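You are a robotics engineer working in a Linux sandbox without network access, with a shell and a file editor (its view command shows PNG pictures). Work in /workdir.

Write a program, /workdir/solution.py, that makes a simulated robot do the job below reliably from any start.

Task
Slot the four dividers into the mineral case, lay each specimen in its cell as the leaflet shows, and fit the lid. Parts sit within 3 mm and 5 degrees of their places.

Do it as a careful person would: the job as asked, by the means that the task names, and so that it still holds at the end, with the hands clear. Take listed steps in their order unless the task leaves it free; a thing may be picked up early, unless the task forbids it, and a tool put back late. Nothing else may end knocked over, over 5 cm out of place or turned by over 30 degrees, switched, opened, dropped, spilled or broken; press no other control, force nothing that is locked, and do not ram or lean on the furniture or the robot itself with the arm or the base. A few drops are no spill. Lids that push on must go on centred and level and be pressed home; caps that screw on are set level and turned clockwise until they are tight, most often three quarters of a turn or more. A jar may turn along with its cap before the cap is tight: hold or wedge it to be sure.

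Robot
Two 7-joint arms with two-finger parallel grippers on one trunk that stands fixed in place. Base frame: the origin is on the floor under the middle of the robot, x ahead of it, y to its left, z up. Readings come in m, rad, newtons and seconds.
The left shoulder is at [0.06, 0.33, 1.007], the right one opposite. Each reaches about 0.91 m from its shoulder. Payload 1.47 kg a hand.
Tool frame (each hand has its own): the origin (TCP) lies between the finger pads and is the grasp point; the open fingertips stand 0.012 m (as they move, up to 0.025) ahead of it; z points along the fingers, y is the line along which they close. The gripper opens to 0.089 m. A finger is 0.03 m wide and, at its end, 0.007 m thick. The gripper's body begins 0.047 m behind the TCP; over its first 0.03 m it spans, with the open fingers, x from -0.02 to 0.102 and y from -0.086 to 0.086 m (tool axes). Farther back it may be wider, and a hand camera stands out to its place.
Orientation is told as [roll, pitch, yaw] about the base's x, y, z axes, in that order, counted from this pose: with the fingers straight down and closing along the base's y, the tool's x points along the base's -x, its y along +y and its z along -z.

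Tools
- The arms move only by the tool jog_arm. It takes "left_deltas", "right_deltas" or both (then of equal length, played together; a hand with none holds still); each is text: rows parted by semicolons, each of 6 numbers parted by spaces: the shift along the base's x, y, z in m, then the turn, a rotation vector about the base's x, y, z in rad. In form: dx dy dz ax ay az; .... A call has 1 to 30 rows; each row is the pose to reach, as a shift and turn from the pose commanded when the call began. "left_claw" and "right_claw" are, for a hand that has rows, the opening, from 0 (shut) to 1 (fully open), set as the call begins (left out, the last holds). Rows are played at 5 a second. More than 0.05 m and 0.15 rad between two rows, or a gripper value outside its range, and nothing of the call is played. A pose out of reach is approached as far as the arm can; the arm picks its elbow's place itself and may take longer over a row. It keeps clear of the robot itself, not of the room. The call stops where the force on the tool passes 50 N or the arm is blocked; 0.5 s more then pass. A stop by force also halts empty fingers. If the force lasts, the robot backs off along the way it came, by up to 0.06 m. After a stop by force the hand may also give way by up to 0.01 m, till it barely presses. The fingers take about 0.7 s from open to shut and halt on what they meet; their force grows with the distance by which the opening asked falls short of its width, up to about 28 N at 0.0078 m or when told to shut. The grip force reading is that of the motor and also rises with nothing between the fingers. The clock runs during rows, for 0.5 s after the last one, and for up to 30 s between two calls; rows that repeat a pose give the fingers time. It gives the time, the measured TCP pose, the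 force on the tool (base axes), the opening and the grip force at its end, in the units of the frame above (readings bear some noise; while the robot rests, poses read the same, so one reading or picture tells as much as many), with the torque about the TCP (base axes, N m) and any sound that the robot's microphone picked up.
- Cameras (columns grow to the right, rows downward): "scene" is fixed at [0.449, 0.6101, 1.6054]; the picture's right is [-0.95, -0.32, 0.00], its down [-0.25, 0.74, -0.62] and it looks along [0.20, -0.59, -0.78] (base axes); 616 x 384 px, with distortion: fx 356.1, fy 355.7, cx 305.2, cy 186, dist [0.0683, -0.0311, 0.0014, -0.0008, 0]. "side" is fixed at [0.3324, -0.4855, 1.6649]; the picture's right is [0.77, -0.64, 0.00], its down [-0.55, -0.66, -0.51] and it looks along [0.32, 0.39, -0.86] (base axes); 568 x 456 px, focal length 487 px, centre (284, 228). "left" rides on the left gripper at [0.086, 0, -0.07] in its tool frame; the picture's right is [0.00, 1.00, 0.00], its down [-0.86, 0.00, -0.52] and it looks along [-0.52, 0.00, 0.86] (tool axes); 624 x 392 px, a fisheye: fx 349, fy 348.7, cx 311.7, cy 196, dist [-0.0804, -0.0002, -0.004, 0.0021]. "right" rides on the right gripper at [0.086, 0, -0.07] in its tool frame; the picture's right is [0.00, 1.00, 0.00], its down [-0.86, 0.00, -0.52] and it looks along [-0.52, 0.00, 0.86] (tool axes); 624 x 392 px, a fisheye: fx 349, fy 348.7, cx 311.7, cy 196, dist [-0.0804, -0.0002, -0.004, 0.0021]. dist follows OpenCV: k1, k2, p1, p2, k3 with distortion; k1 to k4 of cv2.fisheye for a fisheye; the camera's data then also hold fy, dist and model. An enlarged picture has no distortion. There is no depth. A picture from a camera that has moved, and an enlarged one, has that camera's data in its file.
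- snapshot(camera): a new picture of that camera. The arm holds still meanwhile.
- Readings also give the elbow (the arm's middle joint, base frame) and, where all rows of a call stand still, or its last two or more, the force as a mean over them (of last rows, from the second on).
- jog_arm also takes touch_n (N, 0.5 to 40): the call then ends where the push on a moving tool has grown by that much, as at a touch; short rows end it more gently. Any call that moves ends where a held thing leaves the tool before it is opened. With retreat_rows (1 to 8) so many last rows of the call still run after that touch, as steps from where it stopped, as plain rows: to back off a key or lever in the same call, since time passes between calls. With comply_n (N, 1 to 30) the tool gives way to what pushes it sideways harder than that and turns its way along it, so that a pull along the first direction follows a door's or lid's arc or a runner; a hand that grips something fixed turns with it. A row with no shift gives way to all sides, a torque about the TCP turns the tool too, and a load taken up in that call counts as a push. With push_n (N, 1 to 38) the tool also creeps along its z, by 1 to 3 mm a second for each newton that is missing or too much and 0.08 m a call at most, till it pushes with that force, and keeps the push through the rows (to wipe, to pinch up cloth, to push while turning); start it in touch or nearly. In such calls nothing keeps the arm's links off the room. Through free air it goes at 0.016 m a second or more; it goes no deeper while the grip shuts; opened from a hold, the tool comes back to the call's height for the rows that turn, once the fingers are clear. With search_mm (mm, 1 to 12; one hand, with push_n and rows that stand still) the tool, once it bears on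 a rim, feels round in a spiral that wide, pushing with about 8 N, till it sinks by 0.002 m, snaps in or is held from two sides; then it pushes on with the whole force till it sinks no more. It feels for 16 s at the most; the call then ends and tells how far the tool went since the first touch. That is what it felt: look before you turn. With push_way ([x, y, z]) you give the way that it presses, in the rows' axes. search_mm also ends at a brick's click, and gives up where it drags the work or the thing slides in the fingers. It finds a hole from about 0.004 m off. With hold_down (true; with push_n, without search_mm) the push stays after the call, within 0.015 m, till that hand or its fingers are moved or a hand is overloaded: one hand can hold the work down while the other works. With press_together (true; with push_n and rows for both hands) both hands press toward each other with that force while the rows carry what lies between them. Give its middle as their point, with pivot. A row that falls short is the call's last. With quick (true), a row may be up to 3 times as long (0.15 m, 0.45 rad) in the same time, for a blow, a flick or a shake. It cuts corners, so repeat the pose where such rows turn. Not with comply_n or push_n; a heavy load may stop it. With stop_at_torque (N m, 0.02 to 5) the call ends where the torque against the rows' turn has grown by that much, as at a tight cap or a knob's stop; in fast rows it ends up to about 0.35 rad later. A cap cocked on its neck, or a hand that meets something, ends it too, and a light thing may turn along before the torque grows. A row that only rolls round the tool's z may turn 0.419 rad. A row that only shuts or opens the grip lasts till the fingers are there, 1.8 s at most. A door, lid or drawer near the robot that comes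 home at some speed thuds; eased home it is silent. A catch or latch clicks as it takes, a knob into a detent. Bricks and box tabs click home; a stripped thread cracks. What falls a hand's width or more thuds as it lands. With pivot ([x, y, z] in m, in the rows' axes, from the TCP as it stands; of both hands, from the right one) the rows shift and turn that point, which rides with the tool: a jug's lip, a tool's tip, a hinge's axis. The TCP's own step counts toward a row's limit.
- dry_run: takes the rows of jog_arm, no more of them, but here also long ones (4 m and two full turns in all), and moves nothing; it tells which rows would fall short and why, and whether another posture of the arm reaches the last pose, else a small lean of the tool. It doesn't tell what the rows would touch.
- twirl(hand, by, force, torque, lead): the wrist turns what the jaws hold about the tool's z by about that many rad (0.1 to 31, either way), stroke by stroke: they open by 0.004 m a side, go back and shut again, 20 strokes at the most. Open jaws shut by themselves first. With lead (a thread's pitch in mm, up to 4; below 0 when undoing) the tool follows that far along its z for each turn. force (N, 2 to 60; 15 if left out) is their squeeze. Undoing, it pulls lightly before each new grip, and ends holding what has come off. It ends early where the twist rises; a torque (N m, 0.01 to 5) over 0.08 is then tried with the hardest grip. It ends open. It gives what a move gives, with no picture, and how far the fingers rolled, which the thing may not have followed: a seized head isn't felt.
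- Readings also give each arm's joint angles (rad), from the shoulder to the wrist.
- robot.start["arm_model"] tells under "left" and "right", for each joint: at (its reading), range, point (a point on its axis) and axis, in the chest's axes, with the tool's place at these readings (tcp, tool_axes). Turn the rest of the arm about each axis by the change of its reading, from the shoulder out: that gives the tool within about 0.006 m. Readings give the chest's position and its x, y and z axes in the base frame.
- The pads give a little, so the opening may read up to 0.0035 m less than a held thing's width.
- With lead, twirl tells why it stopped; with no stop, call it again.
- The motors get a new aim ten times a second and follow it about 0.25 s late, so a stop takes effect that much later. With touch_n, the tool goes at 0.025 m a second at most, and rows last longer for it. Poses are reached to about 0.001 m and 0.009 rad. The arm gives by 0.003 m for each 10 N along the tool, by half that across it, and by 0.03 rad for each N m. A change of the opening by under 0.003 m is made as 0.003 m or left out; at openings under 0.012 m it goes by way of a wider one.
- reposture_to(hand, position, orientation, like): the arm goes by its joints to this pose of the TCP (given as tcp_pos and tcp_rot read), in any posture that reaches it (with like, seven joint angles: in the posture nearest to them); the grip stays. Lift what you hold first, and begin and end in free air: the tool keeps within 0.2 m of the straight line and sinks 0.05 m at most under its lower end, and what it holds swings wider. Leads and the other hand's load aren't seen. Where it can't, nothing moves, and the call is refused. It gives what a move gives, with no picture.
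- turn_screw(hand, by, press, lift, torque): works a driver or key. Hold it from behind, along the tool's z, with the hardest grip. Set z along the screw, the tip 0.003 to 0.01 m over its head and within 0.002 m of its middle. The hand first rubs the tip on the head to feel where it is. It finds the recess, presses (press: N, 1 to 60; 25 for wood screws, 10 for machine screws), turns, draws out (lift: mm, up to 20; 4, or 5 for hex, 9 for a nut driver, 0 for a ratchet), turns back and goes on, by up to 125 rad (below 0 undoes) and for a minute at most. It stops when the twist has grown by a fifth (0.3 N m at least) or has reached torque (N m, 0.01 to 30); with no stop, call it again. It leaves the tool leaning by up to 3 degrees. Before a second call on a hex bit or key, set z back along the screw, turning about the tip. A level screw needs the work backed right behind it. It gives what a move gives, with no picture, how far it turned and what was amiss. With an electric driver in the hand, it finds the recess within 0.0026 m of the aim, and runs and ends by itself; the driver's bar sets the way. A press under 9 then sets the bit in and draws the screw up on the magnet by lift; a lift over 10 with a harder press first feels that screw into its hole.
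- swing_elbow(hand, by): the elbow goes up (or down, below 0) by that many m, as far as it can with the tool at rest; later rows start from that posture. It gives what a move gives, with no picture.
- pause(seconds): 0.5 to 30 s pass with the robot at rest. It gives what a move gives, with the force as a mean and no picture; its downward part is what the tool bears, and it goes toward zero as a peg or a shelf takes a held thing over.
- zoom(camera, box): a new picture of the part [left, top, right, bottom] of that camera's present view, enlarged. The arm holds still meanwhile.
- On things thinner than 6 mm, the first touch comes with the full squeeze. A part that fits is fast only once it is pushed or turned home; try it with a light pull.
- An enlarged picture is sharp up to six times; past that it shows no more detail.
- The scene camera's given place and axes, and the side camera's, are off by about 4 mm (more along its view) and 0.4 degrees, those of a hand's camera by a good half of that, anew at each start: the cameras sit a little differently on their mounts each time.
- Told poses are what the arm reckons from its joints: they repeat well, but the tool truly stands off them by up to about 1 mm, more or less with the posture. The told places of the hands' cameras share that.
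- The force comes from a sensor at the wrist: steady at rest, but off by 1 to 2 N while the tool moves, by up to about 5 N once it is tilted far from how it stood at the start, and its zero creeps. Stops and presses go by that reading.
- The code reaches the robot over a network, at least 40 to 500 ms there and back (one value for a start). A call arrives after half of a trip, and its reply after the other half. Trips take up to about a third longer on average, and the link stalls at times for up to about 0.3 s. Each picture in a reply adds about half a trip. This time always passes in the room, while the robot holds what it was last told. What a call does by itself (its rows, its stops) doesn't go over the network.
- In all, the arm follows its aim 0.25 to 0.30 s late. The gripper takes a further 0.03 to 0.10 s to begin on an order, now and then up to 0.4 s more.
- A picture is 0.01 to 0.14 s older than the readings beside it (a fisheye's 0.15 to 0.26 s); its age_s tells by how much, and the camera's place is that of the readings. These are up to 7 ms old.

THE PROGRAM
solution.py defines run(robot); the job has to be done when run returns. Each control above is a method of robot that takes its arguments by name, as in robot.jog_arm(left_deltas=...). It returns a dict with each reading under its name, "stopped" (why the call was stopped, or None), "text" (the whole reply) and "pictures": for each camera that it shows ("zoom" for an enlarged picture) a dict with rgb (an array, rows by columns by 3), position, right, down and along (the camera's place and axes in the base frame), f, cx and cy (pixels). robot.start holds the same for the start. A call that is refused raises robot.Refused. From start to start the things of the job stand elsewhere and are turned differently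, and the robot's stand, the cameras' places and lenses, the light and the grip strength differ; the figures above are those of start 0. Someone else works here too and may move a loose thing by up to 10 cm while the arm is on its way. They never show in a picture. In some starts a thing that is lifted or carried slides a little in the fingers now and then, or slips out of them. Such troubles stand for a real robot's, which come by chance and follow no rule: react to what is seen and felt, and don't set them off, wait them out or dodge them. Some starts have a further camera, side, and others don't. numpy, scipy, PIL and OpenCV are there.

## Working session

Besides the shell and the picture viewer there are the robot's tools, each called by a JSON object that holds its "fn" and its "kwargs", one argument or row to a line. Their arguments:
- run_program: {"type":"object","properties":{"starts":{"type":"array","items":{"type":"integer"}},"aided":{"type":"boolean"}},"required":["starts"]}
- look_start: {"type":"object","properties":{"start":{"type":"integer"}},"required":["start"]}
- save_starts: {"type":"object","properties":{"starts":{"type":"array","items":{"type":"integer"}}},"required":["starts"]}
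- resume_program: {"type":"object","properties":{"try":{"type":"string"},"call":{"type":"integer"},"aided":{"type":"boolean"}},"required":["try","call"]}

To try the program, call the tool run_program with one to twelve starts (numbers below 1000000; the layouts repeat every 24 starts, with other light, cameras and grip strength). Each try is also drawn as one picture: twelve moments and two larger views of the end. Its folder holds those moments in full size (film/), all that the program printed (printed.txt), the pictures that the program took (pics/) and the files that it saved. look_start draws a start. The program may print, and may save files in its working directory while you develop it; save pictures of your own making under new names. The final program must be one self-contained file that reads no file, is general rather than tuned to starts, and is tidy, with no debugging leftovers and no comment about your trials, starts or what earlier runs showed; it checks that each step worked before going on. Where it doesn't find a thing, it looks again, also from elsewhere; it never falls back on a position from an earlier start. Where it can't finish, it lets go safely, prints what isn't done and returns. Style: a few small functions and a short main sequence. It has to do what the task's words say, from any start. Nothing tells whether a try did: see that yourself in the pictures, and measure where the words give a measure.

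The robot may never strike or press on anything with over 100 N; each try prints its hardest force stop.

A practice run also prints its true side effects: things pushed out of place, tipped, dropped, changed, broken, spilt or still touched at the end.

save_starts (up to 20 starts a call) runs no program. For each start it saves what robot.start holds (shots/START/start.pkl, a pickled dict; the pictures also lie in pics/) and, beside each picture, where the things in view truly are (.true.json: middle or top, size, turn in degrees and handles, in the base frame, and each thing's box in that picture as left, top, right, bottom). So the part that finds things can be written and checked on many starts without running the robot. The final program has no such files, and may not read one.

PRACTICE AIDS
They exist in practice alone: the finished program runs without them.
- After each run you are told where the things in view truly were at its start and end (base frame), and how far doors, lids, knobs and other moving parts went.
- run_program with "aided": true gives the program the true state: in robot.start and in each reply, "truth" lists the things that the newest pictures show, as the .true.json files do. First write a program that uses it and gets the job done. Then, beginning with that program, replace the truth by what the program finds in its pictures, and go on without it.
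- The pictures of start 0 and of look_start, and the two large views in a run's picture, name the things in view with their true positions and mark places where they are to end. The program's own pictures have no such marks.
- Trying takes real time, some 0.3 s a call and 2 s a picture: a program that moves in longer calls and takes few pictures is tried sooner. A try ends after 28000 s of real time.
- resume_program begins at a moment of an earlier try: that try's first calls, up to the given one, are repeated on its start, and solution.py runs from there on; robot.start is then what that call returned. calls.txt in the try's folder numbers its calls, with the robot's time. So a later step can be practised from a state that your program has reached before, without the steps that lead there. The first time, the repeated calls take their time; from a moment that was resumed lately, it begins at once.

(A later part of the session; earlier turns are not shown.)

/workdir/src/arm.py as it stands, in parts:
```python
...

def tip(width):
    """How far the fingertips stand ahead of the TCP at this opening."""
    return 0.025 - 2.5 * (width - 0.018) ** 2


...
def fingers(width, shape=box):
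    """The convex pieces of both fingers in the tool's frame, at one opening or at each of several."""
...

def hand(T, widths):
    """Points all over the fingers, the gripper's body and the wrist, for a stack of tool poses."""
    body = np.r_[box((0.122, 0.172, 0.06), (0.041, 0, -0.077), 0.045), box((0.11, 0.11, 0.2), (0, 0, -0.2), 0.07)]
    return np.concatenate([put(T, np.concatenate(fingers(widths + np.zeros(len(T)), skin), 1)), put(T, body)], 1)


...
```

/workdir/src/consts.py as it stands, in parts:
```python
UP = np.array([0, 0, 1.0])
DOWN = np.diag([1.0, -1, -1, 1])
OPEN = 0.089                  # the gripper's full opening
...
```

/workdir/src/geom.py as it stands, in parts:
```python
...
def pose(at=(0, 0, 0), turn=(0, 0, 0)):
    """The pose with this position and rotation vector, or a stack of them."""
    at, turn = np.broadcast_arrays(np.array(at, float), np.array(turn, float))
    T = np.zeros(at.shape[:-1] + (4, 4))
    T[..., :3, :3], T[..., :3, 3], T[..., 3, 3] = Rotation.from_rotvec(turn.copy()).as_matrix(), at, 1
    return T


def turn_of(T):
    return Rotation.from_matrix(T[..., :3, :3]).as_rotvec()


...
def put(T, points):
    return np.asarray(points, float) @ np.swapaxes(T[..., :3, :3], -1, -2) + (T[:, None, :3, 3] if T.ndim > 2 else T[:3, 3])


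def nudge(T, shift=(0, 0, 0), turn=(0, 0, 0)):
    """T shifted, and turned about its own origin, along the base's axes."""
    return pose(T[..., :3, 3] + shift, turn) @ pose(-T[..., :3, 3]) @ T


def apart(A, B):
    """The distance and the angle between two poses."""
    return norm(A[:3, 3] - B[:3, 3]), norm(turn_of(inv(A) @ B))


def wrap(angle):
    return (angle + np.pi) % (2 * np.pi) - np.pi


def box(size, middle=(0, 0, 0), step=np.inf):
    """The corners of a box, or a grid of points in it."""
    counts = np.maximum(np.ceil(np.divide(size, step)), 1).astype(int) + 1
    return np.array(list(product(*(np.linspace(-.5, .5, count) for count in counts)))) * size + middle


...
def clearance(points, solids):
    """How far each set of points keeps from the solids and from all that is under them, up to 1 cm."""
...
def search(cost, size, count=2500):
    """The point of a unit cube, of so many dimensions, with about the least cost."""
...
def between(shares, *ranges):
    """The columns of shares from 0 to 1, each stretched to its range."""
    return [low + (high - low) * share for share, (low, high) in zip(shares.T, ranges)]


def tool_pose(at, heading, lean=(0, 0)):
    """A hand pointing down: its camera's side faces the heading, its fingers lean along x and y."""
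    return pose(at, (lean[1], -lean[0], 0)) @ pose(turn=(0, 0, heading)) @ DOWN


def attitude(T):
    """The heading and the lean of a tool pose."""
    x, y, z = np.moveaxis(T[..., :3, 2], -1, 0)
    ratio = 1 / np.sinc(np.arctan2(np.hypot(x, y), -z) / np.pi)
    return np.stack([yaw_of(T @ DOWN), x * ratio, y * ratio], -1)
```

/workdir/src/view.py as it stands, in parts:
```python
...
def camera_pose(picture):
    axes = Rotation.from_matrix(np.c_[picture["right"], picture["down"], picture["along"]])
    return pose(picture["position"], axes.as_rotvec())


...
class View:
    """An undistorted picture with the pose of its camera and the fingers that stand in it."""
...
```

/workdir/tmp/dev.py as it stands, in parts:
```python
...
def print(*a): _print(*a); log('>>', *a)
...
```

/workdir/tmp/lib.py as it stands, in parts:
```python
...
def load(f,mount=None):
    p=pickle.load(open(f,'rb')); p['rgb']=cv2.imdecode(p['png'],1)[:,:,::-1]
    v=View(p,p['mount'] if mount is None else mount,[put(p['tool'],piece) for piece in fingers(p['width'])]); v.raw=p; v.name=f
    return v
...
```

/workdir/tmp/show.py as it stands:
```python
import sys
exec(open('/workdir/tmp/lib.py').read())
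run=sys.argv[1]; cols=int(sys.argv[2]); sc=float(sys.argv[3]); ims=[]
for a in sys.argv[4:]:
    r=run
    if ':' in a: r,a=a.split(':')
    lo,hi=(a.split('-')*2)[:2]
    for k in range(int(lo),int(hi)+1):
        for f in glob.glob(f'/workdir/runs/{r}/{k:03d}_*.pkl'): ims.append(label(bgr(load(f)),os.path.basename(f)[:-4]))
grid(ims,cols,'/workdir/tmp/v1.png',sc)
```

View /workdir/runs/014_start3/film.png

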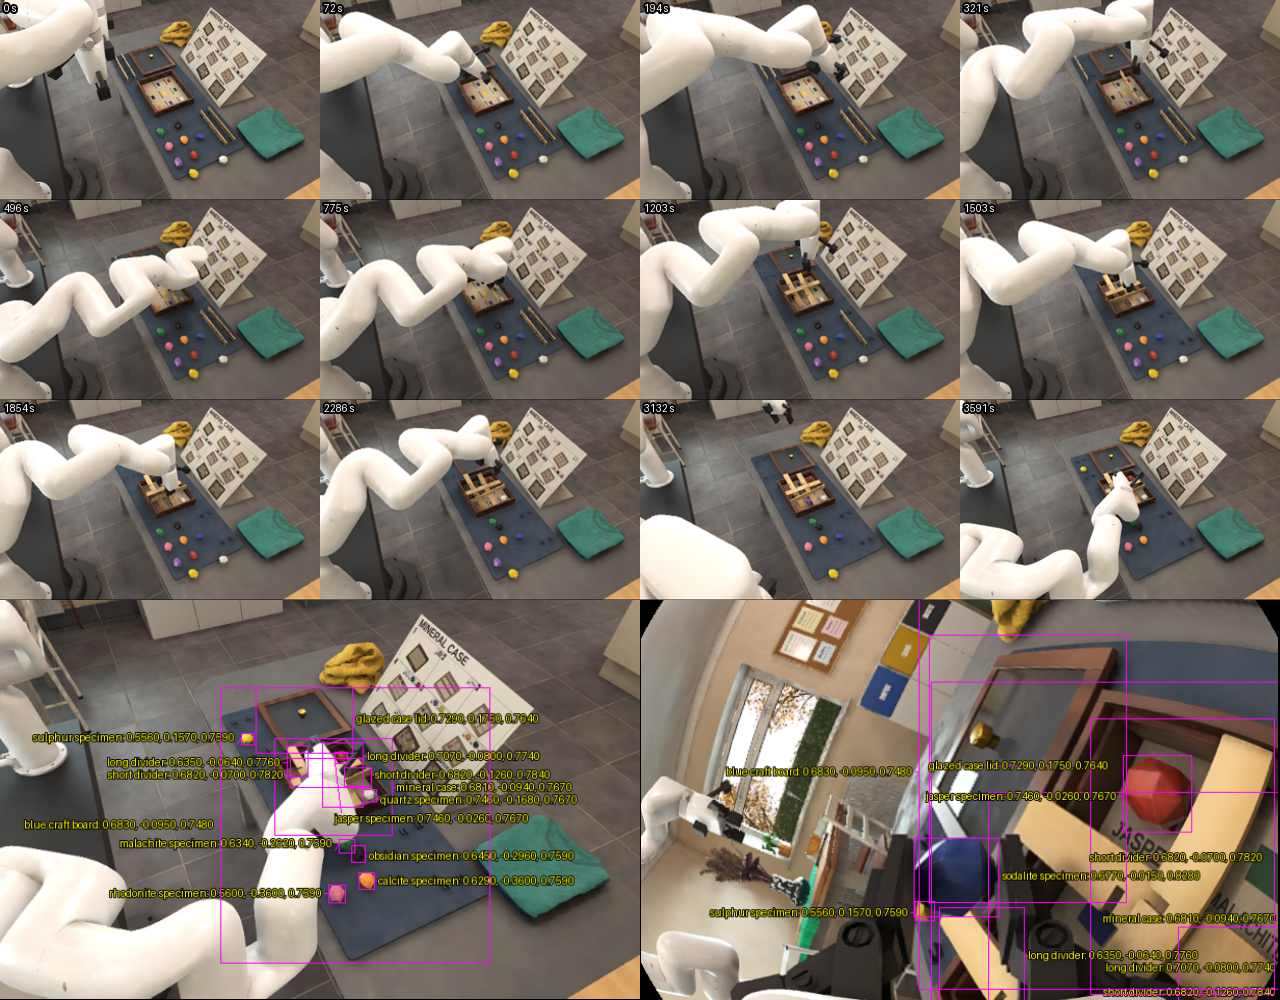

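```bash
cd /workdir; tail -22 runs/014_start3/log.txt | cut -c1-330; grep -c SHORT runs/014_start3/log.txt; grep SHORT runs/014_start{0,3}/log.txt | grep -v "changed by as much" | cut -c1-360 | sed 's/.*log.txt://' | awk 'NR%4==0' | head -12
```

```text
  fit sodalite [682.2 -31.6 813. ] yaw -0.4 tilt 13.7 support 0.82 (0s)
  refine case [679.  -97.4 748.2] yaw 0.4 tilt 0.0 support 0.61 d [-0.   0.   0.2] [ 0.  0. -0.] (0s)
SIGHT sodalite [682.2 -31.6 813. ] yaw -0.4 tilt 13.7 TRUE [0.683, -0.032, 0.814] yaw 0.0 tilt 14 (0s)
   c1646 t3574 r 5 [ 0.6849 -0.0338  0.8233] [-0.83 -0.02 -0.05] err [0.7 1.1 1. ] [ 1. -6. -1.] F [0.4, -1.1, 1.3] w 0.032 22.4 q567 [0.035, 1.264, 1.272]   
   c1647 t3576 r 32 [ 0.6849 -0.0338  0.7863] [-0.83 -0.02 -0.05] err [-0.   0.2 32.9] [ 3. -0. -1.] F [0.2, -1.3, 2.4] w 0.032 22.8 q567 [0.038, 1.262, 1.267] {'touch_n': 2.0} SHORT ["stopped in row 8 (right hand): the force on the tool changed by as much as was asked; the commanded pose now lies on the row's line, as far along
   c1648 t3577 r 3 [ 0.6849 -0.0338  0.8343] [-0.83 -0.02 -0.05] err [-0.   0.2 -0. ] [-5.  4.  1.] F [0.4, -1.1, 1.4] w 0.032 22.5 q567 [0.035, 1.312, 1.269]   
   c1649 look 563 sight_sodalite
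   c1650 look 564 sight_sodalite
  refine sodalite [680.4 -28.8 810.5] yaw 0.8 tilt 0.9 support 0.72 d [-0.7  1.  -1.4] [1.1 0.1 0.4] (0s)
  fit sodalite [680.  -28.4 809.8] yaw 0.0 tilt 1.7 support 0.72 (0s)
  refine case [679.2 -97.4 748. ] yaw 0.4 tilt 0.0 support 0.52 d [ 0.2 -0.   0. ] [ 0. -0.  0.] (0s)
SIGHT sodalite [680.4 -28.8 810.5] yaw 0.8 tilt 0.9 TRUE [0.682, -0.03, 0.813] yaw 2.0 tilt 3 (0s)
   c1651 t3579 r 2 [ 0.6857 -0.0343  0.8247] [-0.84 -0.02 -0.07] err [-0.   0.2 -0.1] [-1. -7.  6.] F [0.7, -1.2, 1.2] w 0.032 22.2 q567 [0.024, 1.283, 1.278]   
   c1652 t3582 r 31 [ 0.6857 -0.0343  0.7877] [-0.84 -0.02 -0.07] err [ 0.5 -0.3 31.9] [ 4.  3. -1.] F [0.4, -1.3, 2.3] w 0.032 22.7 q567 [0.03, 1.288, 1.281] {'touch_n': 2.0} SHORT ["stopped in row 8 (right hand): the force on the tool changed by as much as was asked; the commanded pose now lies on the row's line, as far along 
   c1653 t3583 r 3 [ 0.6857 -0.0343  0.8357] [-0.84 -0.02 -0.07] err [-0.6  0.3 -0.3] [-5.  4. -2.] F [0.4, -1.1, 1.4] w 0.032 22.9 q567 [0.026, 1.332, 1.285]   
   c1654 look 565 sight_sodalite
   c1655 look 566 sight_sodalite
  refine sodalite [680.7 -29.4 811.6] yaw -0.1 tilt 0.4 support 0.68 d [-0.2  0.3 -0.3] [ 0.6 -0.2 -0.4] (0s)
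  fit sodalite [687.9 -36.8 820.8] yaw -82.1 tilt 111.3 support 0.71 (0s)
  refine case [679.3 -97.5 748.1] yaw 0.4 tilt 0.0 support 0.49 d [ 0.1 -0.1  0.1] [ 0.  0. -0.] (0s)
SIGHT sodalite [687.9 -36.8 820.8] yaw -82.1 tilt 111.3 TRUE [0.682, -0.031, 0.814] yaw 2.0 tilt 4 (0s)
   c1656 t3591 r 43 [ 0.6774 -0.0415  0.7926] [0.49 0.49 1.86] err [-0.7  5.7 40.9] [-395.  350.   -8.] F [2.4, 0.6, 4.2] w 0.032 22.3 q567 [0.696, 0.325, -1.229]  SHORT ['stops so far: 1, the hardest at 52 N', 'stopped in row 30 (right hand): the force on the tool passed its limit at 52 N (the readings are from after the stop);
204
   c1649 t3523 l 3 [ 0.5558 -0.1665  0.7986] [-0.89  0.06 -0.  ] err [ 1.7 -1.4 12.1] [  9. -10.   3.] F [-2.7, 2.3, 14.7] w 0.032 28.1 q567 [-0.312, 1.114, 0.054]  SHORT 
   c2601 t5457 l 5 [0.6755 0.0064 0.8671] [-0.57  0.02 -0.01] err [ 3.8 22.8  0.8] [-10.   5. 104.] F [1.4, 0.4, -1.4] w 0.0216 27.5 q567 [-1.438, 1.676, 0.412]  SHORT ['left hand out of reach, approached as far as the arm can: row 2 (row 2: joint 1 at its end (1 is at the shoulder); short by 0.005 m and 0.017 rad)']
   c2607 t5461 l 3 [0.6754 0.0065 0.8561] [-0.57  0.02 -0.01] err [ 1.8 18.2 10. ] [-7. -3. 78.] F [1.6, 0.4, -1.5] w 0.0216 27.9 q567 [-1.442, 1.669, 0.401]  SHORT ['left hand out of reach, approached as far as the arm can: row 1 (row 1: joint 1 at its end (1 is at the shoulder); short by 0.01 m and 0.035 rad)']
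   c2612 t5464 l 40 [0.6754 0.0065 0.8191] [-0.57  0.02 -0.01] err [ 0.5 15.3 47.9] [-8. -3. 60.] F [1.5, 0.4, -1.5] w 0.0216 27.5 q567 [-1.442, 1.67, 0.386] {'touch_n': 2.0} SHORT ['left hand out of reach, approached as far as the arm can: row 1 (row 1: joint 1 at its end (1 is at the shoulder); short by 0.015 m and 0.052 rad)']
   c2617 t5468 l 4 [0.6754 0.0065 0.8671] [-0.57  0.02 -0.01] err [-0.7 12.4 -0.1] [-14.  -4.  42.] F [1.5, 0.3, -1.6] w 0.0216 27.9 q567 [-1.44, 1.662, 0.375]  SHORT ['left hand out of reach, approached as far as the arm can: row 2 (row 2: joint 1 at its end (1 is at the shoulder); short by 0.006 m and 0.017 rad)']
   c2623 t5472 l 2 [0.6754 0.0065 0.8561] [-0.57  0.02 -0.01] err [-2.  11.4 10.9] [-11. -12.  33.] F [1.5, 0.2, -1.6] w 0.0216 27.9 q567 [-1.443, 1.656, 0.377]  SHORT ['left hand out of reach, approached as far as the arm can: row 1 (row 1: joint 1 at its end (1 is at the shoulder); short by 0.015 m and 0.035 rad)']
   c2628 t5476 l 39 [0.6755 0.0065 0.8191] [-0.57  0.02 -0.01] err [-1.9 10.5 47.3] [-11. -12.  33.] F [1.4, 0.3, -1.5] w 0.0216 27.6 q567 [-1.443, 1.656, 0.377] {'touch_n': 2.0} SHORT ['left hand out of reach, approached as far as the arm can: row 1 (row 1: joint 1 at its end (1 is at the shoulder); short by 0.011 m and 0.035 rad)']
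   c2636 t5490 l 21 [ 0.6552 -0.0255  0.9932] [-1.67  0.09 -0.05] err [ 9.9 18.5  3. ] [-95. -47. 493.] F [1.2, 0.5, 0.8] w 0.0889 0.1 q567 [-1.312, 1.632, -0.232]  SHORT ['left hand out of reach, approached as far as the arm can: row 12 (row 12: joint 1 at its end (1 is at the shoulder); short by 0.006 m and 0.105 rad)']
   c2642 t5498 l 13 [ 0.655  -0.0251  0.9639] [-1.67  0.09 -0.05] err [12.4 26.4 -2.4] [-77.  11. 630.] F [1.5, 0.4, 0.7] w 0.0889 0.1 q567 [-1.323, 1.649, -0.113]  SHORT ['left hand out of reach, approached as far as the arm can: row 4 (row 4: joint 1 at its end (1 is at the shoulder); short by 0.005 m and 0.07 rad)']
   c2656 t5526 l 21 [ 0.6548 -0.0255  0.9642] [-1.67  0.09 -0.05] err [ 6.  12.8  2.4] [-55. -33. 303.] F [1.8, 0.5, 0.9] w 0.0889 0.1 q567 [-1.367, 1.646, -0.4]  SHORT ['left hand out of reach, approached as far as the arm can: row 14 (row 14: joint 1 at its end (1 is at the shoulder); short by 0.005 m and 0.087 rad)']
   c2662 t5534 l 11 [ 0.655  -0.025   0.9639] [-1.67  0.09 -0.05] err [ 10.1  24.9 -20.8] [-63.  22. 570.] F [1.5, 0.4, 0.6] w 0.0889 0.1 q567 [-1.346, 1.646, -0.157]  SHORT ['left hand out of reach, approached as far as the arm can: row 3 (row 3: joint 1 at its end (1 is at the shoulder); short by 0.003 m and 0.052 rad)']
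   c2676 t5561 l 21 [ 0.6551 -0.0252  0.9642] [-1.67  0.09 -0.05] err [ 5.5 11.8  1.2] [-60. -34. 305.] F [1.6, 0.3, 0.5] w 0.0889 0.1 q567 [-1.314, 1.609, -0.394]  SHORT ['left hand out of reach, approached as far as the arm can: row 14 (row 14: joint 1 at its end (1 is at the shoulder); short by 0.004 m and 0.105 rad)']
```

```bash
cd /workdir; python3 - <<'EOF'
import pickle,numpy as np
np.set_printoptions(precision=3,suppress=True)
s=pickle.load(open('shots/0/start.pkl','rb'))
for side in 'left','right':
    m=s['arm_model'][side]
    print(side, type(m), m.keys() if isinstance(m,dict) else len(m))
    js=m['joints'] if 'joints' in m else m
    for j in js: print('  ',j)
for k in range(24):
    s=pickle.load(open(f'shots/{k}/start.pkl','rb'))
    if k<8: print(k,np.array(s['left_joint angles']),s['left_elbow'],np.array(s['right_joint angles']),s['right_elbow'])
EOF
grep -n "out of reach" runs/014_start{0,3}/log.txt | awk -F'c[0-9]+ t' '{print $2}' | awk '{print $1,$2}' | tr '\n' ';' | cut -c1-600; ls tmp
```

```text
left <class 'dict'> dict_keys(['at', 'range', 'point', 'axis', 'slides', 'tcp', 'tool_axes'])
   at
   range
   point
   axis
   slides
   tcp
   tool_axes
right <class 'dict'> dict_keys(['at', 'range', 'point', 'axis', 'slides', 'tcp', 'tool_axes'])
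   at
   range
   point
   axis
   slides
   tcp
   tool_axes
0 [ 0.691 -0.213 -0.234  2.128 -0.054  1.222 -2.662] [0.0592, 0.3471, 1.3039] [ 1.306 -0.738 -0.723  2.143 -0.461  1.593 -2.426] [0.0491, -0.5009, 1.2499]
1 [ 0.99  -0.183 -0.466  1.944 -0.084  1.361 -2.594] [0.076, 0.349, 1.3039] [-0.527 -0.288 -0.37   2.105 -0.106  1.307  2.286] [0.019, -0.3279, 1.302]
2 [ 0.763 -0.3   -0.122  2.    -0.033  1.44  -2.491] [0.038, 0.36, 1.3021] [ 1.607 -0.663 -1.075  2.147 -0.585  1.386 -2.384] [0.1119, -0.4889, 1.253]
3 [ 0.417  0.063  0.213  1.873 -0.014  1.206 -2.508] [0.119, 0.2921, 1.296] [ 1.293 -0.766 -0.691  2.103 -0.463  1.663 -2.433] [0.0451, -0.507, 1.246]
4 [ 1.068 -0.436 -0.401  2.112 -0.168  1.436 -2.417] [0.0391, 0.4099, 1.293] [-0.939 -0.267  0.14   2.133  0.038  1.272  2.327] [0.0499, -0.3038, 1.303]
5 [ 0.707 -0.124 -0.204  2.094 -0.028  1.169 -2.627] [0.0778, 0.329, 1.3041] [ 1.347 -0.635 -0.768  2.124 -0.426  1.511 -2.428] [0.0639, -0.4782, 1.2649]
6 [ 0.7   -0.216 -0.23   1.974 -0.051  1.379 -2.655] [0.058, 0.3479, 1.304] [-0.951 -0.271  0.136  2.059  0.035  1.349  2.311] [0.05, -0.3029, 1.303]
7 [ 0.113  0.394  0.429  1.33  -0.162  1.452 -2.609] [0.213, 0.2909, 1.259] [-0.902 -0.267 -0.044  2.077 -0.012  1.332  2.199] [0.042, -0.3098, 1.303]
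5454 l;5455 l;5456 l;5457 l;5458 l;5459 l;5460 l;5461 l;5462 l;5462 l;5464 l;5464 l;5465 l;5466 l;5467 l;5468 l;5469 l;5470 l;5471 l;5472 l;5473 l;5474 l;5475 l;5476 l;5478 l;5481 l;5482 l;5490 l;5492 l;5495 l;5497 l;5498 l;5500 l;5512 l;5514 l;5526 l;5527 l;5531 l;5532 l;5534 l;5535 l;5548 l;5549 l;5561 l;5562 l;5566 l;5568 l;5569 l;5570 l;5583 l;5585 l;5596 l;5598 l;5602 l;5603 l;5605 l;5606 l;5620 l;5621 l;5633 l;5634 l;5638 l;5640 l;
a.py
a.txt
b.txt
ba.py
base.py
cal1.npy
collect.py
dev.py
dev2.py
exp1.py
exp2.py
geo.py
goal.pkl
grid.py
leaf.py
leaf2.py
leaf_rect.png
lib.py
m1.png
m2.png
mk.py
mk2.py
mod2.pkl
mod3.pkl
model1.py
model2.py
model3.py
model_to_part.pkl
mont.py
o.txt
ov.py
seg.py
servo.py
show.py
sil.pkl
summ.py
summ.txt
t1.py
t2.py
t_cell.py
t_chart.py
t_coarse.py
t_plan.py
t_stone.py
v1.png
v2.png
v3.png
```

```bash
cd /workdir; python3 - <<'EOF'
import pickle,numpy as np
np.set_printoptions(precision=3,suppress=True)
s=pickle.load(open('shots/0/start.pkl','rb'))
for side in 'left','right':
    m=s['arm_model'][side]
    print(side, m['range'])
print(s['arm_model']['left'])
EOF
awk '/^   c[0-9]+ t[0-9]+ l /' runs/014_start0/log.txt | awk 'NR%16==0' | sed -E 's/err.*q567//' | cut -c1-110 | head -40
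```

```text
left [[-3.05433, 3.05433], [-2.02458, 2.05949], [-3.05433, 3.05433], [-0.05236, 3.15905], [-3.05433, 3.05433], [-1.65806, 3.10669], [-3.05433, 3.05433]]
right [[-3.05433, 3.05433], [-2.02458, 2.05949], [-3.05433, 3.05433], [-0.05236, 3.15905], [-3.05433, 3.05433], [-1.65806, 3.10669], [-3.05433, 3.05433]]
{'at': [0.69098, -0.21241, -0.23457, 2.12686, -0.05323, 1.22208, -2.6611], 'range': [[-3.05433, 3.05433], [-2.02458, 2.05949], [-3.05433, 3.05433], [-0.05236, 3.15905], [-3.05433, 3.05433], [-1.65806, 3.10669], [-3.05433, 3.05433]], 'point': [[0.06, 0.33, 0.0], [0.06, 0.33, 0.0], [0.0124, 0.3693, 0.2864], [0.0587, 0.3469, 0.2972], [0.3696, 0.1899, 0.2528], [0.3696, 0.1899, 0.2528], [0.4371, 0.1549, 0.1558]], 'axis': [[0.0, 0.0, -1.0], [0.6373, 0.7706, 0.0], [0.1624, -0.1343, -0.9775], [0.4447, 0.8943, -0.049], [-0.8338, 0.4334, 0.3419], [0.4615, 0.8871, 0.001], [-0.0003, -0.001, 1.0]], 'slides': [False, False, False, False, False, False, False], 'tcp': [0.4371, 0.1551, 0.006], 'tool_axes': [[-1.0, -0.0008, -0.0003], [-0.0008, 1.0, 0.001], [0.0003, 0.001, -1.0]]}
   c49 t146 l 5 [0.5501 0.2654 0.8282] [1.57 0.   0.21]  [-0.379, 0.834, 2.042]   
   c72 t184 l 3 [0.7059 0.0144 0.8311] [-1.57  0.   -0.2 ]  [-0.552, 1.189, -0.955]   
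   c97 t220 l 9 [0.6975 0.1804 0.994 ] [ 0.48  0.4  -0.14]  [-0.197, 0.73, 0.826]   
   c183 t452 l 5 [0.5905 0.2675 0.8286] [ 1.57 -0.01  0.16]  [-0.265, 0.876, 1.918]   
   c204 t475 l 3 [0.6459 0.0043 0.829 ] [ 1.57 -0.    0.14]  [-0.236, 1.272, 2.208]   
   c230 t516 l 9 [0.6975 0.1804 0.994 ] [ 0.48  0.4  -0.14]  [-0.134, 0.717, 0.775]   
   c376 t830 l 4 [0.6897 0.0798 0.9139] [-1.51  0.1  -0.03]  [-0.37, 1.166, -0.955]   
   c427 t963 l 21 [0.6856 0.0798 0.9139] [-1.51  0.1  -0.03]  [-0.616, 1.215, -0.838]   
   c533 t1182 l 21 [0.6993 0.1229 0.9206] [-0.31  0.29 -0.09]  [-0.433, 0.805, 0.257]   
   c642 t1414 l 18 [0.6921 0.5102 1.0058] [0.48 0.41 0.1 ]  [-0.159, 0.737, 0.302]   
   c790 t1733 l 9 [0.6902 0.3422 1.0012] [ 0.48  0.42 -0.03]  [-0.211, 0.705, 0.586]   
   c917 t2060 l 9 [0.5702 0.2024 1.005 ] [-0.48  0.41 -0.08]  [0.019, 0.632, -0.244]   
   c1519 t3258 l 32 [0.3  0.62 1.06] [0.9 0.  0. ]  [-0.037, 1.372, 0.052]   
   c1569 t3376 l 19 [0.8432 0.4221 0.8465] [-1.07  0.38  0.05]  [-0.461, 0.848, -1.009]   
   c1671 t3578 l 9 [0.5702 0.2024 1.005 ] [-0.48  0.41 -0.08]  [-0.058, 0.639, -0.188]   
   c1765 t3799 l 19 [0.8475 0.4357 0.8465] [-1.05  0.38  0.06]  [0.243, 0.845, -1.281]   
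   c1843 t3987 l 26 [0.3  0.62 1.06] [0.9 0.  0. ]  [-0.353, 1.442, 0.354]   
   c1939 t4223 l 9 [0.6405 0.2716 1.0066] [-0.    0.42 -0.05]  [-0.843, 0.895, 0.648]   
   c2041 t4525 l 10 [0.6902 0.3422 1.0012] [ 0.48  0.42 -0.03]  [-1.477, 1.435, 1.159]   
   c2189 t4890 l 24 [0.62   0.086  0.8949] [ 0.77  0.09 -0.04]  [-1.71, 1.885, 1.838]   
   c2216 t4931 l 3 [0.6197 0.0716 0.8305] [-0.76  0.04  0.04]  [-1.67, 1.787, 0.326]   
   c2242 t4951 l 4 [0.6201 0.0718 0.871 ] [-0.76  0.03  0.05]  [-1.573, 1.815, 0.305]   
   c2603 t5458 l 3 [0.6755 0.0065 0.8561] [-0.57  0.02 -0.01]  [-1.438, 1.674, 0.405]  SHORT ['left hand out o
   c2624 t5473 l 40 [0.6754 0.0065 0.8191] [-0.57  0.02 -0.01]  [-1.443, 1.656, 0.377] {'touch_n': 2.0} SHORT 
   c2647 t5508 l 21 [0.6975 0.0556 0.964 ] [ 0.73  0.09 -0.05]  [-1.201, 1.641, 1.494]   
   c2674 t5557 l 21 [0.6754 0.0151 0.9708] [-0.47  0.27 -0.14]  [-1.454, 1.504, 0.557]   
   c2701 t5603 l 16 [0.6753 0.0167 0.8882] [-0.35  0.   -0.01]  [-1.363, 1.66, -0.134]  SHORT ['left hand out 
```

```bash
cd /workdir; cp -r src old/src1; python3 - <<'EOF'
s=open('src/geom.py').read()
s=s.replace('''    return pose(at, (lean[1], -lean[0], 0)) @ pose(turn=(0, 0, heading)) @ DOWN''','''    return pose(at, np.dot(lean, [(0, -1, 0), (1, 0, 0)])) @ pose(turn=np.multiply.outer(heading, UP)) @ DOWN''')
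s=s.replace('''def apart(A, B):''','''def blend(A, B, share):
    """The pose, or the poses, that lie this share of the way from A to B."""
    return nudge(A, np.multiply.outer(share, (B - A)[:3, 3]), np.multiply.outer(share, turn_of(B @ inv(A))))


def apart(A, B):''')
open('src/geom.py','w').write(s)

s=open('src/arm.py').read()
a=s.index('def hand(')
s=s[:a]+'''def hand(T, widths, shape=skin):
    """Points all over the fingers, the gripper's body and the wrist, for a stack of tool poses."""
    body = np.vstack([box(size, middle, 0.045) for size, middle in PALM])
    return np.concatenate([put(T, np.concatenate(fingers(widths + np.zeros(len(T)), shape), 1)), put(T, body)], 1)


def raised(T, height):
    return nudge(T, max(0, height - T[2, 3]) * UP)


def backed(T, distance=0.05):
    """A tool pose drawn back along its fingers."""
    return T @ pose(-distance * UP)


class Arm:
    """One arm with its gripper, its camera and the part that it holds."""

    def __init__(self, robot, side):
        self.robot, self.side, self.sign = robot, side, 1 if side == "left" else -1
        self.shoulder = np.array([0.06, 0.33 * self.sign, 0]) + robot.start["chest position"]
        self.load, self.grip, self.parked = None, None, False
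        self.read(robot.start)
        self.lens, self.mount, self.aim = robot.start["pictures"][side], np.eye(4), self.pose
        self.camera = inv(self.pose) @ camera_pose(self.lens)

    def read(self, reply):
        """Take in a reply's readings. What is held goes along with the hand, unless it has slipped out."""
        self.pose = pose(reply[self.side + "_tcp_pos"])
        self.pose[:3, :3] = Rotation.from_euler("xyz", reply[self.side + "_tcp_rot"]).as_matrix() * [-1, 1, -1]
        self.width, self.joints, self.elbow = (reply[self.side + key] for key in ("_width", "_joint angles", "_elbow"))
        if self.load:
            self.load.pose = self.pose @ self.grip
            if self.width < 0.002 or "left the tool" in str(reply["stopped"]):
                self.load = None
        return reply

    def bodies(self):
        """The convex pieces of the hand, and the forearm."""
        forearm = np.r_[box((0.13, 0.13, 0.13), put(self.pose, -0.25 * UP)), box((0.13, 0.13, 0.13), self.elbow)]
        return [put(self.pose, piece) for piece in fingers(self.width) + [box(*piece) for piece in PALM]] + [forearm]

    def bearing(self, point):
        return np.arctan2(point[..., 1] - self.shoulder[1], point[..., 0] - self.shoulder[0])

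    def room(self, T):
        """How far tool poses stay within the arm's reach and the wrist's travel; below 0 is beyond."""
        along = T[..., :3, 2]
        span = T[..., :3, 3] - 0.2468 * along - self.shoulder
        axial = (span * along).sum(-1)
        out = span - axial[..., None] * along
        stretch = np.hypot(axial, norm(out, axis=-1) - 0.076)
        roll = np.arctan2((out * T[..., :3, 1]).sum(-1), (out * T[..., :3, 0]).sum(-1))
        bend = 2 * stretch - 0.245 - np.arcsin(axial / norm(span, axis=-1))
        return np.min([0.644 - stretch, (2.75 - abs(roll)) / 10, (bend - 0.2) / 10, (-along[..., 2] - 0.45) / 5], axis=0)

    def jog(self, poses, width=None, **how):
        """Play tool poses as rows; tells whether the arm got to the last one."""
        self.parked = False
        if width is not None:
            how[self.side + "_claw"] = float(np.clip(width / OPEN, 0, 1))
        for first in range(0, len(poses), 30):
            batch = poses[first:first + 30]
            rows = [np.r_[(T - self.aim)[:3, 3], turn_of(T @ inv(self.aim))] for T in batch]
            how[self.side + "_deltas"] = ";".join(" ".join(f"{value:.5f}" for value in row) for row in rows)
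            stopped = self.read(self.robot.jog_arm(**how))["stopped"]
            # Rows count from the commanded pose; the readings scatter round it, so they only correct it in part.
            row = min(batch, key=lambda T: np.dot(apart(T, self.pose), (1, 0.1))) if stopped else batch[-1]
            miss = np.dot(apart(row, self.pose), (1, 0.1))
            self.aim = blend(row, self.pose, 0.25 if miss < 0.003 else 1.0)
            if stopped or miss > 0.007:
                return False
        return True

    def move(self, *goals, pace=1.0, **how):
        """Go through tool poses in straight lines, turning the way that the wrist can."""
        rows, last = [], np.r_[self.aim[:3, 3], attitude(self.aim)]
        middle = self.bearing(last) + self.sign * self.joints[6]
        last[3] = middle + wrap(last[3] - middle)
        for goal in goals:
            new = np.r_[goal[:3, 3], attitude(goal)]
            new[3] = self.bearing(new) + wrap(new[3] - self.bearing(new))
            step = new - last
            count = int(max(norm(step[:3]) / 0.028, (abs(step[3]) + norm(step[4:])) / 0.08) / pace) + 1
            rows += [last + step * (1 - np.cos(np.pi * (i + 1) / count)) / 2 for i in range(count)]
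            last = new
        return self.jog([tool_pose(row[:3], row[3], row[4:]) for row in rows + [last]], **how)

    def travel(self, goal, **how):
        """Go to a pose over all that stands on the table; an arm that falls short tries again from its rest."""
        for attempt in range(2):
            if attempt or abs(self.joints[2]) > 1.5:
                self.park()
            if self.move(raised(self.aim, 0.86), raised(goal, 0.86), goal, **how):
                return True
        return False

    def feel(self, goal, force, step=0.00125):
        """Go straight to a pose until the hand feels this force; tells how far short of it it ended."""
        count = int(np.dot(apart(self.aim, goal), (1, 0.1)) / step) + 1
        self.jog(blend(self.aim, goal, np.r_[np.arange(count) + 1, count] / count), touch_n=force)
        return apart(self.pose, goal)[0]

    def open_to(self, width):
        self.jog([self.aim] * 2, width)

    def let_go(self, spare):
        """Open the fingers by so much and draw them back."""
        self.load = None
        self.open_to(self.width + spare)
        self.move(backed(self.aim), pace=0.4)

    def park(self):
        """Go to a rest at the robot's side, and untwist the arm there."""
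        if not self.parked:
            rest = tool_pose((0.42, 0.65 * self.sign, 1.06), 0.7 * self.sign)
            if not self.move(raised(self.aim, 0.92), rest) or abs(self.joints[2]) > 0.8:
                self.read(self.robot.reposture_to(hand=self.side, position=rest[:3, 3].tolist(), like=POSTURE,
                                                  orientation=[0, 0, wrap(0.7 * self.sign + np.pi)]))
                self.aim = self.pose
        self.parked = True

    def zoom(self, frame):
        return self.robot.zoom(camera=self.side, box=frame)["pictures"]["zoom"]

    def look(self, point=None, span=None):
        """An enlarged view of what lies within this span about a point, or else the camera's whole view."""
        size = np.array(self.lens["rgb"].shape[1::-1])
        middle = half = size / 2
        if span:
            seen = put(inv(self.pose @ self.camera), point)
            half = np.clip(np.arctan(span / 2 / norm(seen)) * self.lens["f"], 52, 190)
            middle = np.clip(seen[:2] / norm(seen) * 1.03 * self.lens["f"] + middle, half, size - half)
        picture = self.zoom([int(v) for v in np.r_[middle - half, middle + half]])
        self.pose = camera_pose(picture) @ inv(self.camera)
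        in_view = fingers(self.width) + [box((0.04, 0.16, 0.02), (0, 0, -0.057))]
        return View(picture, self.mount, [put(self.pose, piece) for piece in in_view])

    def facing(self, T, point, distance):
        """Tool poses shifted so that a point lies at this distance in the middle of the camera's view."""
        camera = T @ self.camera
        return nudge(T, point - camera[..., :3, 3] - (distance * camera[..., :3, 2].T).T)

    def vantage(self, point, distance, azimuth, zenith, solids):
        """A pose within reach and clear of the solids from which the camera looks at a point about that way."""
        way = np.array([np.cos(azimuth) * np.sin(zenith), np.sin(azimuth) * np.sin(zenith), -np.cos(zenith)])

        def poses(shares):
            heading, x, y, back = between(shares, (-3.2, 3.2), (-0.9, 0.9), (-0.9, 0.9), (0, 0.25))
            return self.facing(tool_pose((0, 0, 0), heading, np.c_[x, y]), point, distance + back)

        def cost(shares):
            T = poses(shares)
            gaps = clearance(hand(nudge(T, -0.015 * UP), OPEN, box), solids)
            return (norm((T @ self.camera)[:, :3, 2] - way, axis=1) + 0.5 * (1 + T[:, 2, 2]) + 0.5 * shares[:, 3]
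                    + 100 * np.maximum(0.015 - self.room(T), 0) + 1000 * (0.01 - gaps))
        return poses(search(cost, 4, 600))[0]
'''
s=s.replace('''def tip(width):''','''PALM = [((0.046, 0.172, 0.06), (0.003, 0, -0.077)), ((0.09, 0.07, 0.06), (0.065, 0, -0.077)),
        ((0.11, 0.11, 0.2), (0, 0, -0.2))]          # gripper body, camera and wrist, as sizes and middles
POSTURE = [-0.7, 0.1, 0.0, 1.8, 0.0, 1.3, 0.0]      # joint angles of a resting arm


def tip(width):''')
open('src/arm.py','w').write(s)
EOF
python3 tmp/show.py 014_start3 1 1 21; python3 - <<'EOF'
import cv2,numpy as np
a=[cv2.imread(f'/workdir/start0/pics/000_{n}.png') for n in ('scene','side')]
h=456; a[0]=cv2.copyMakeBorder(a[0],0,72,0,0,0)
cv2.imwrite('/workdir/tmp/v1.png',cv2.resize(np.hstack(a),None,fx=1.3,fy=1.3))
EOF
```

```text
(no output)
```

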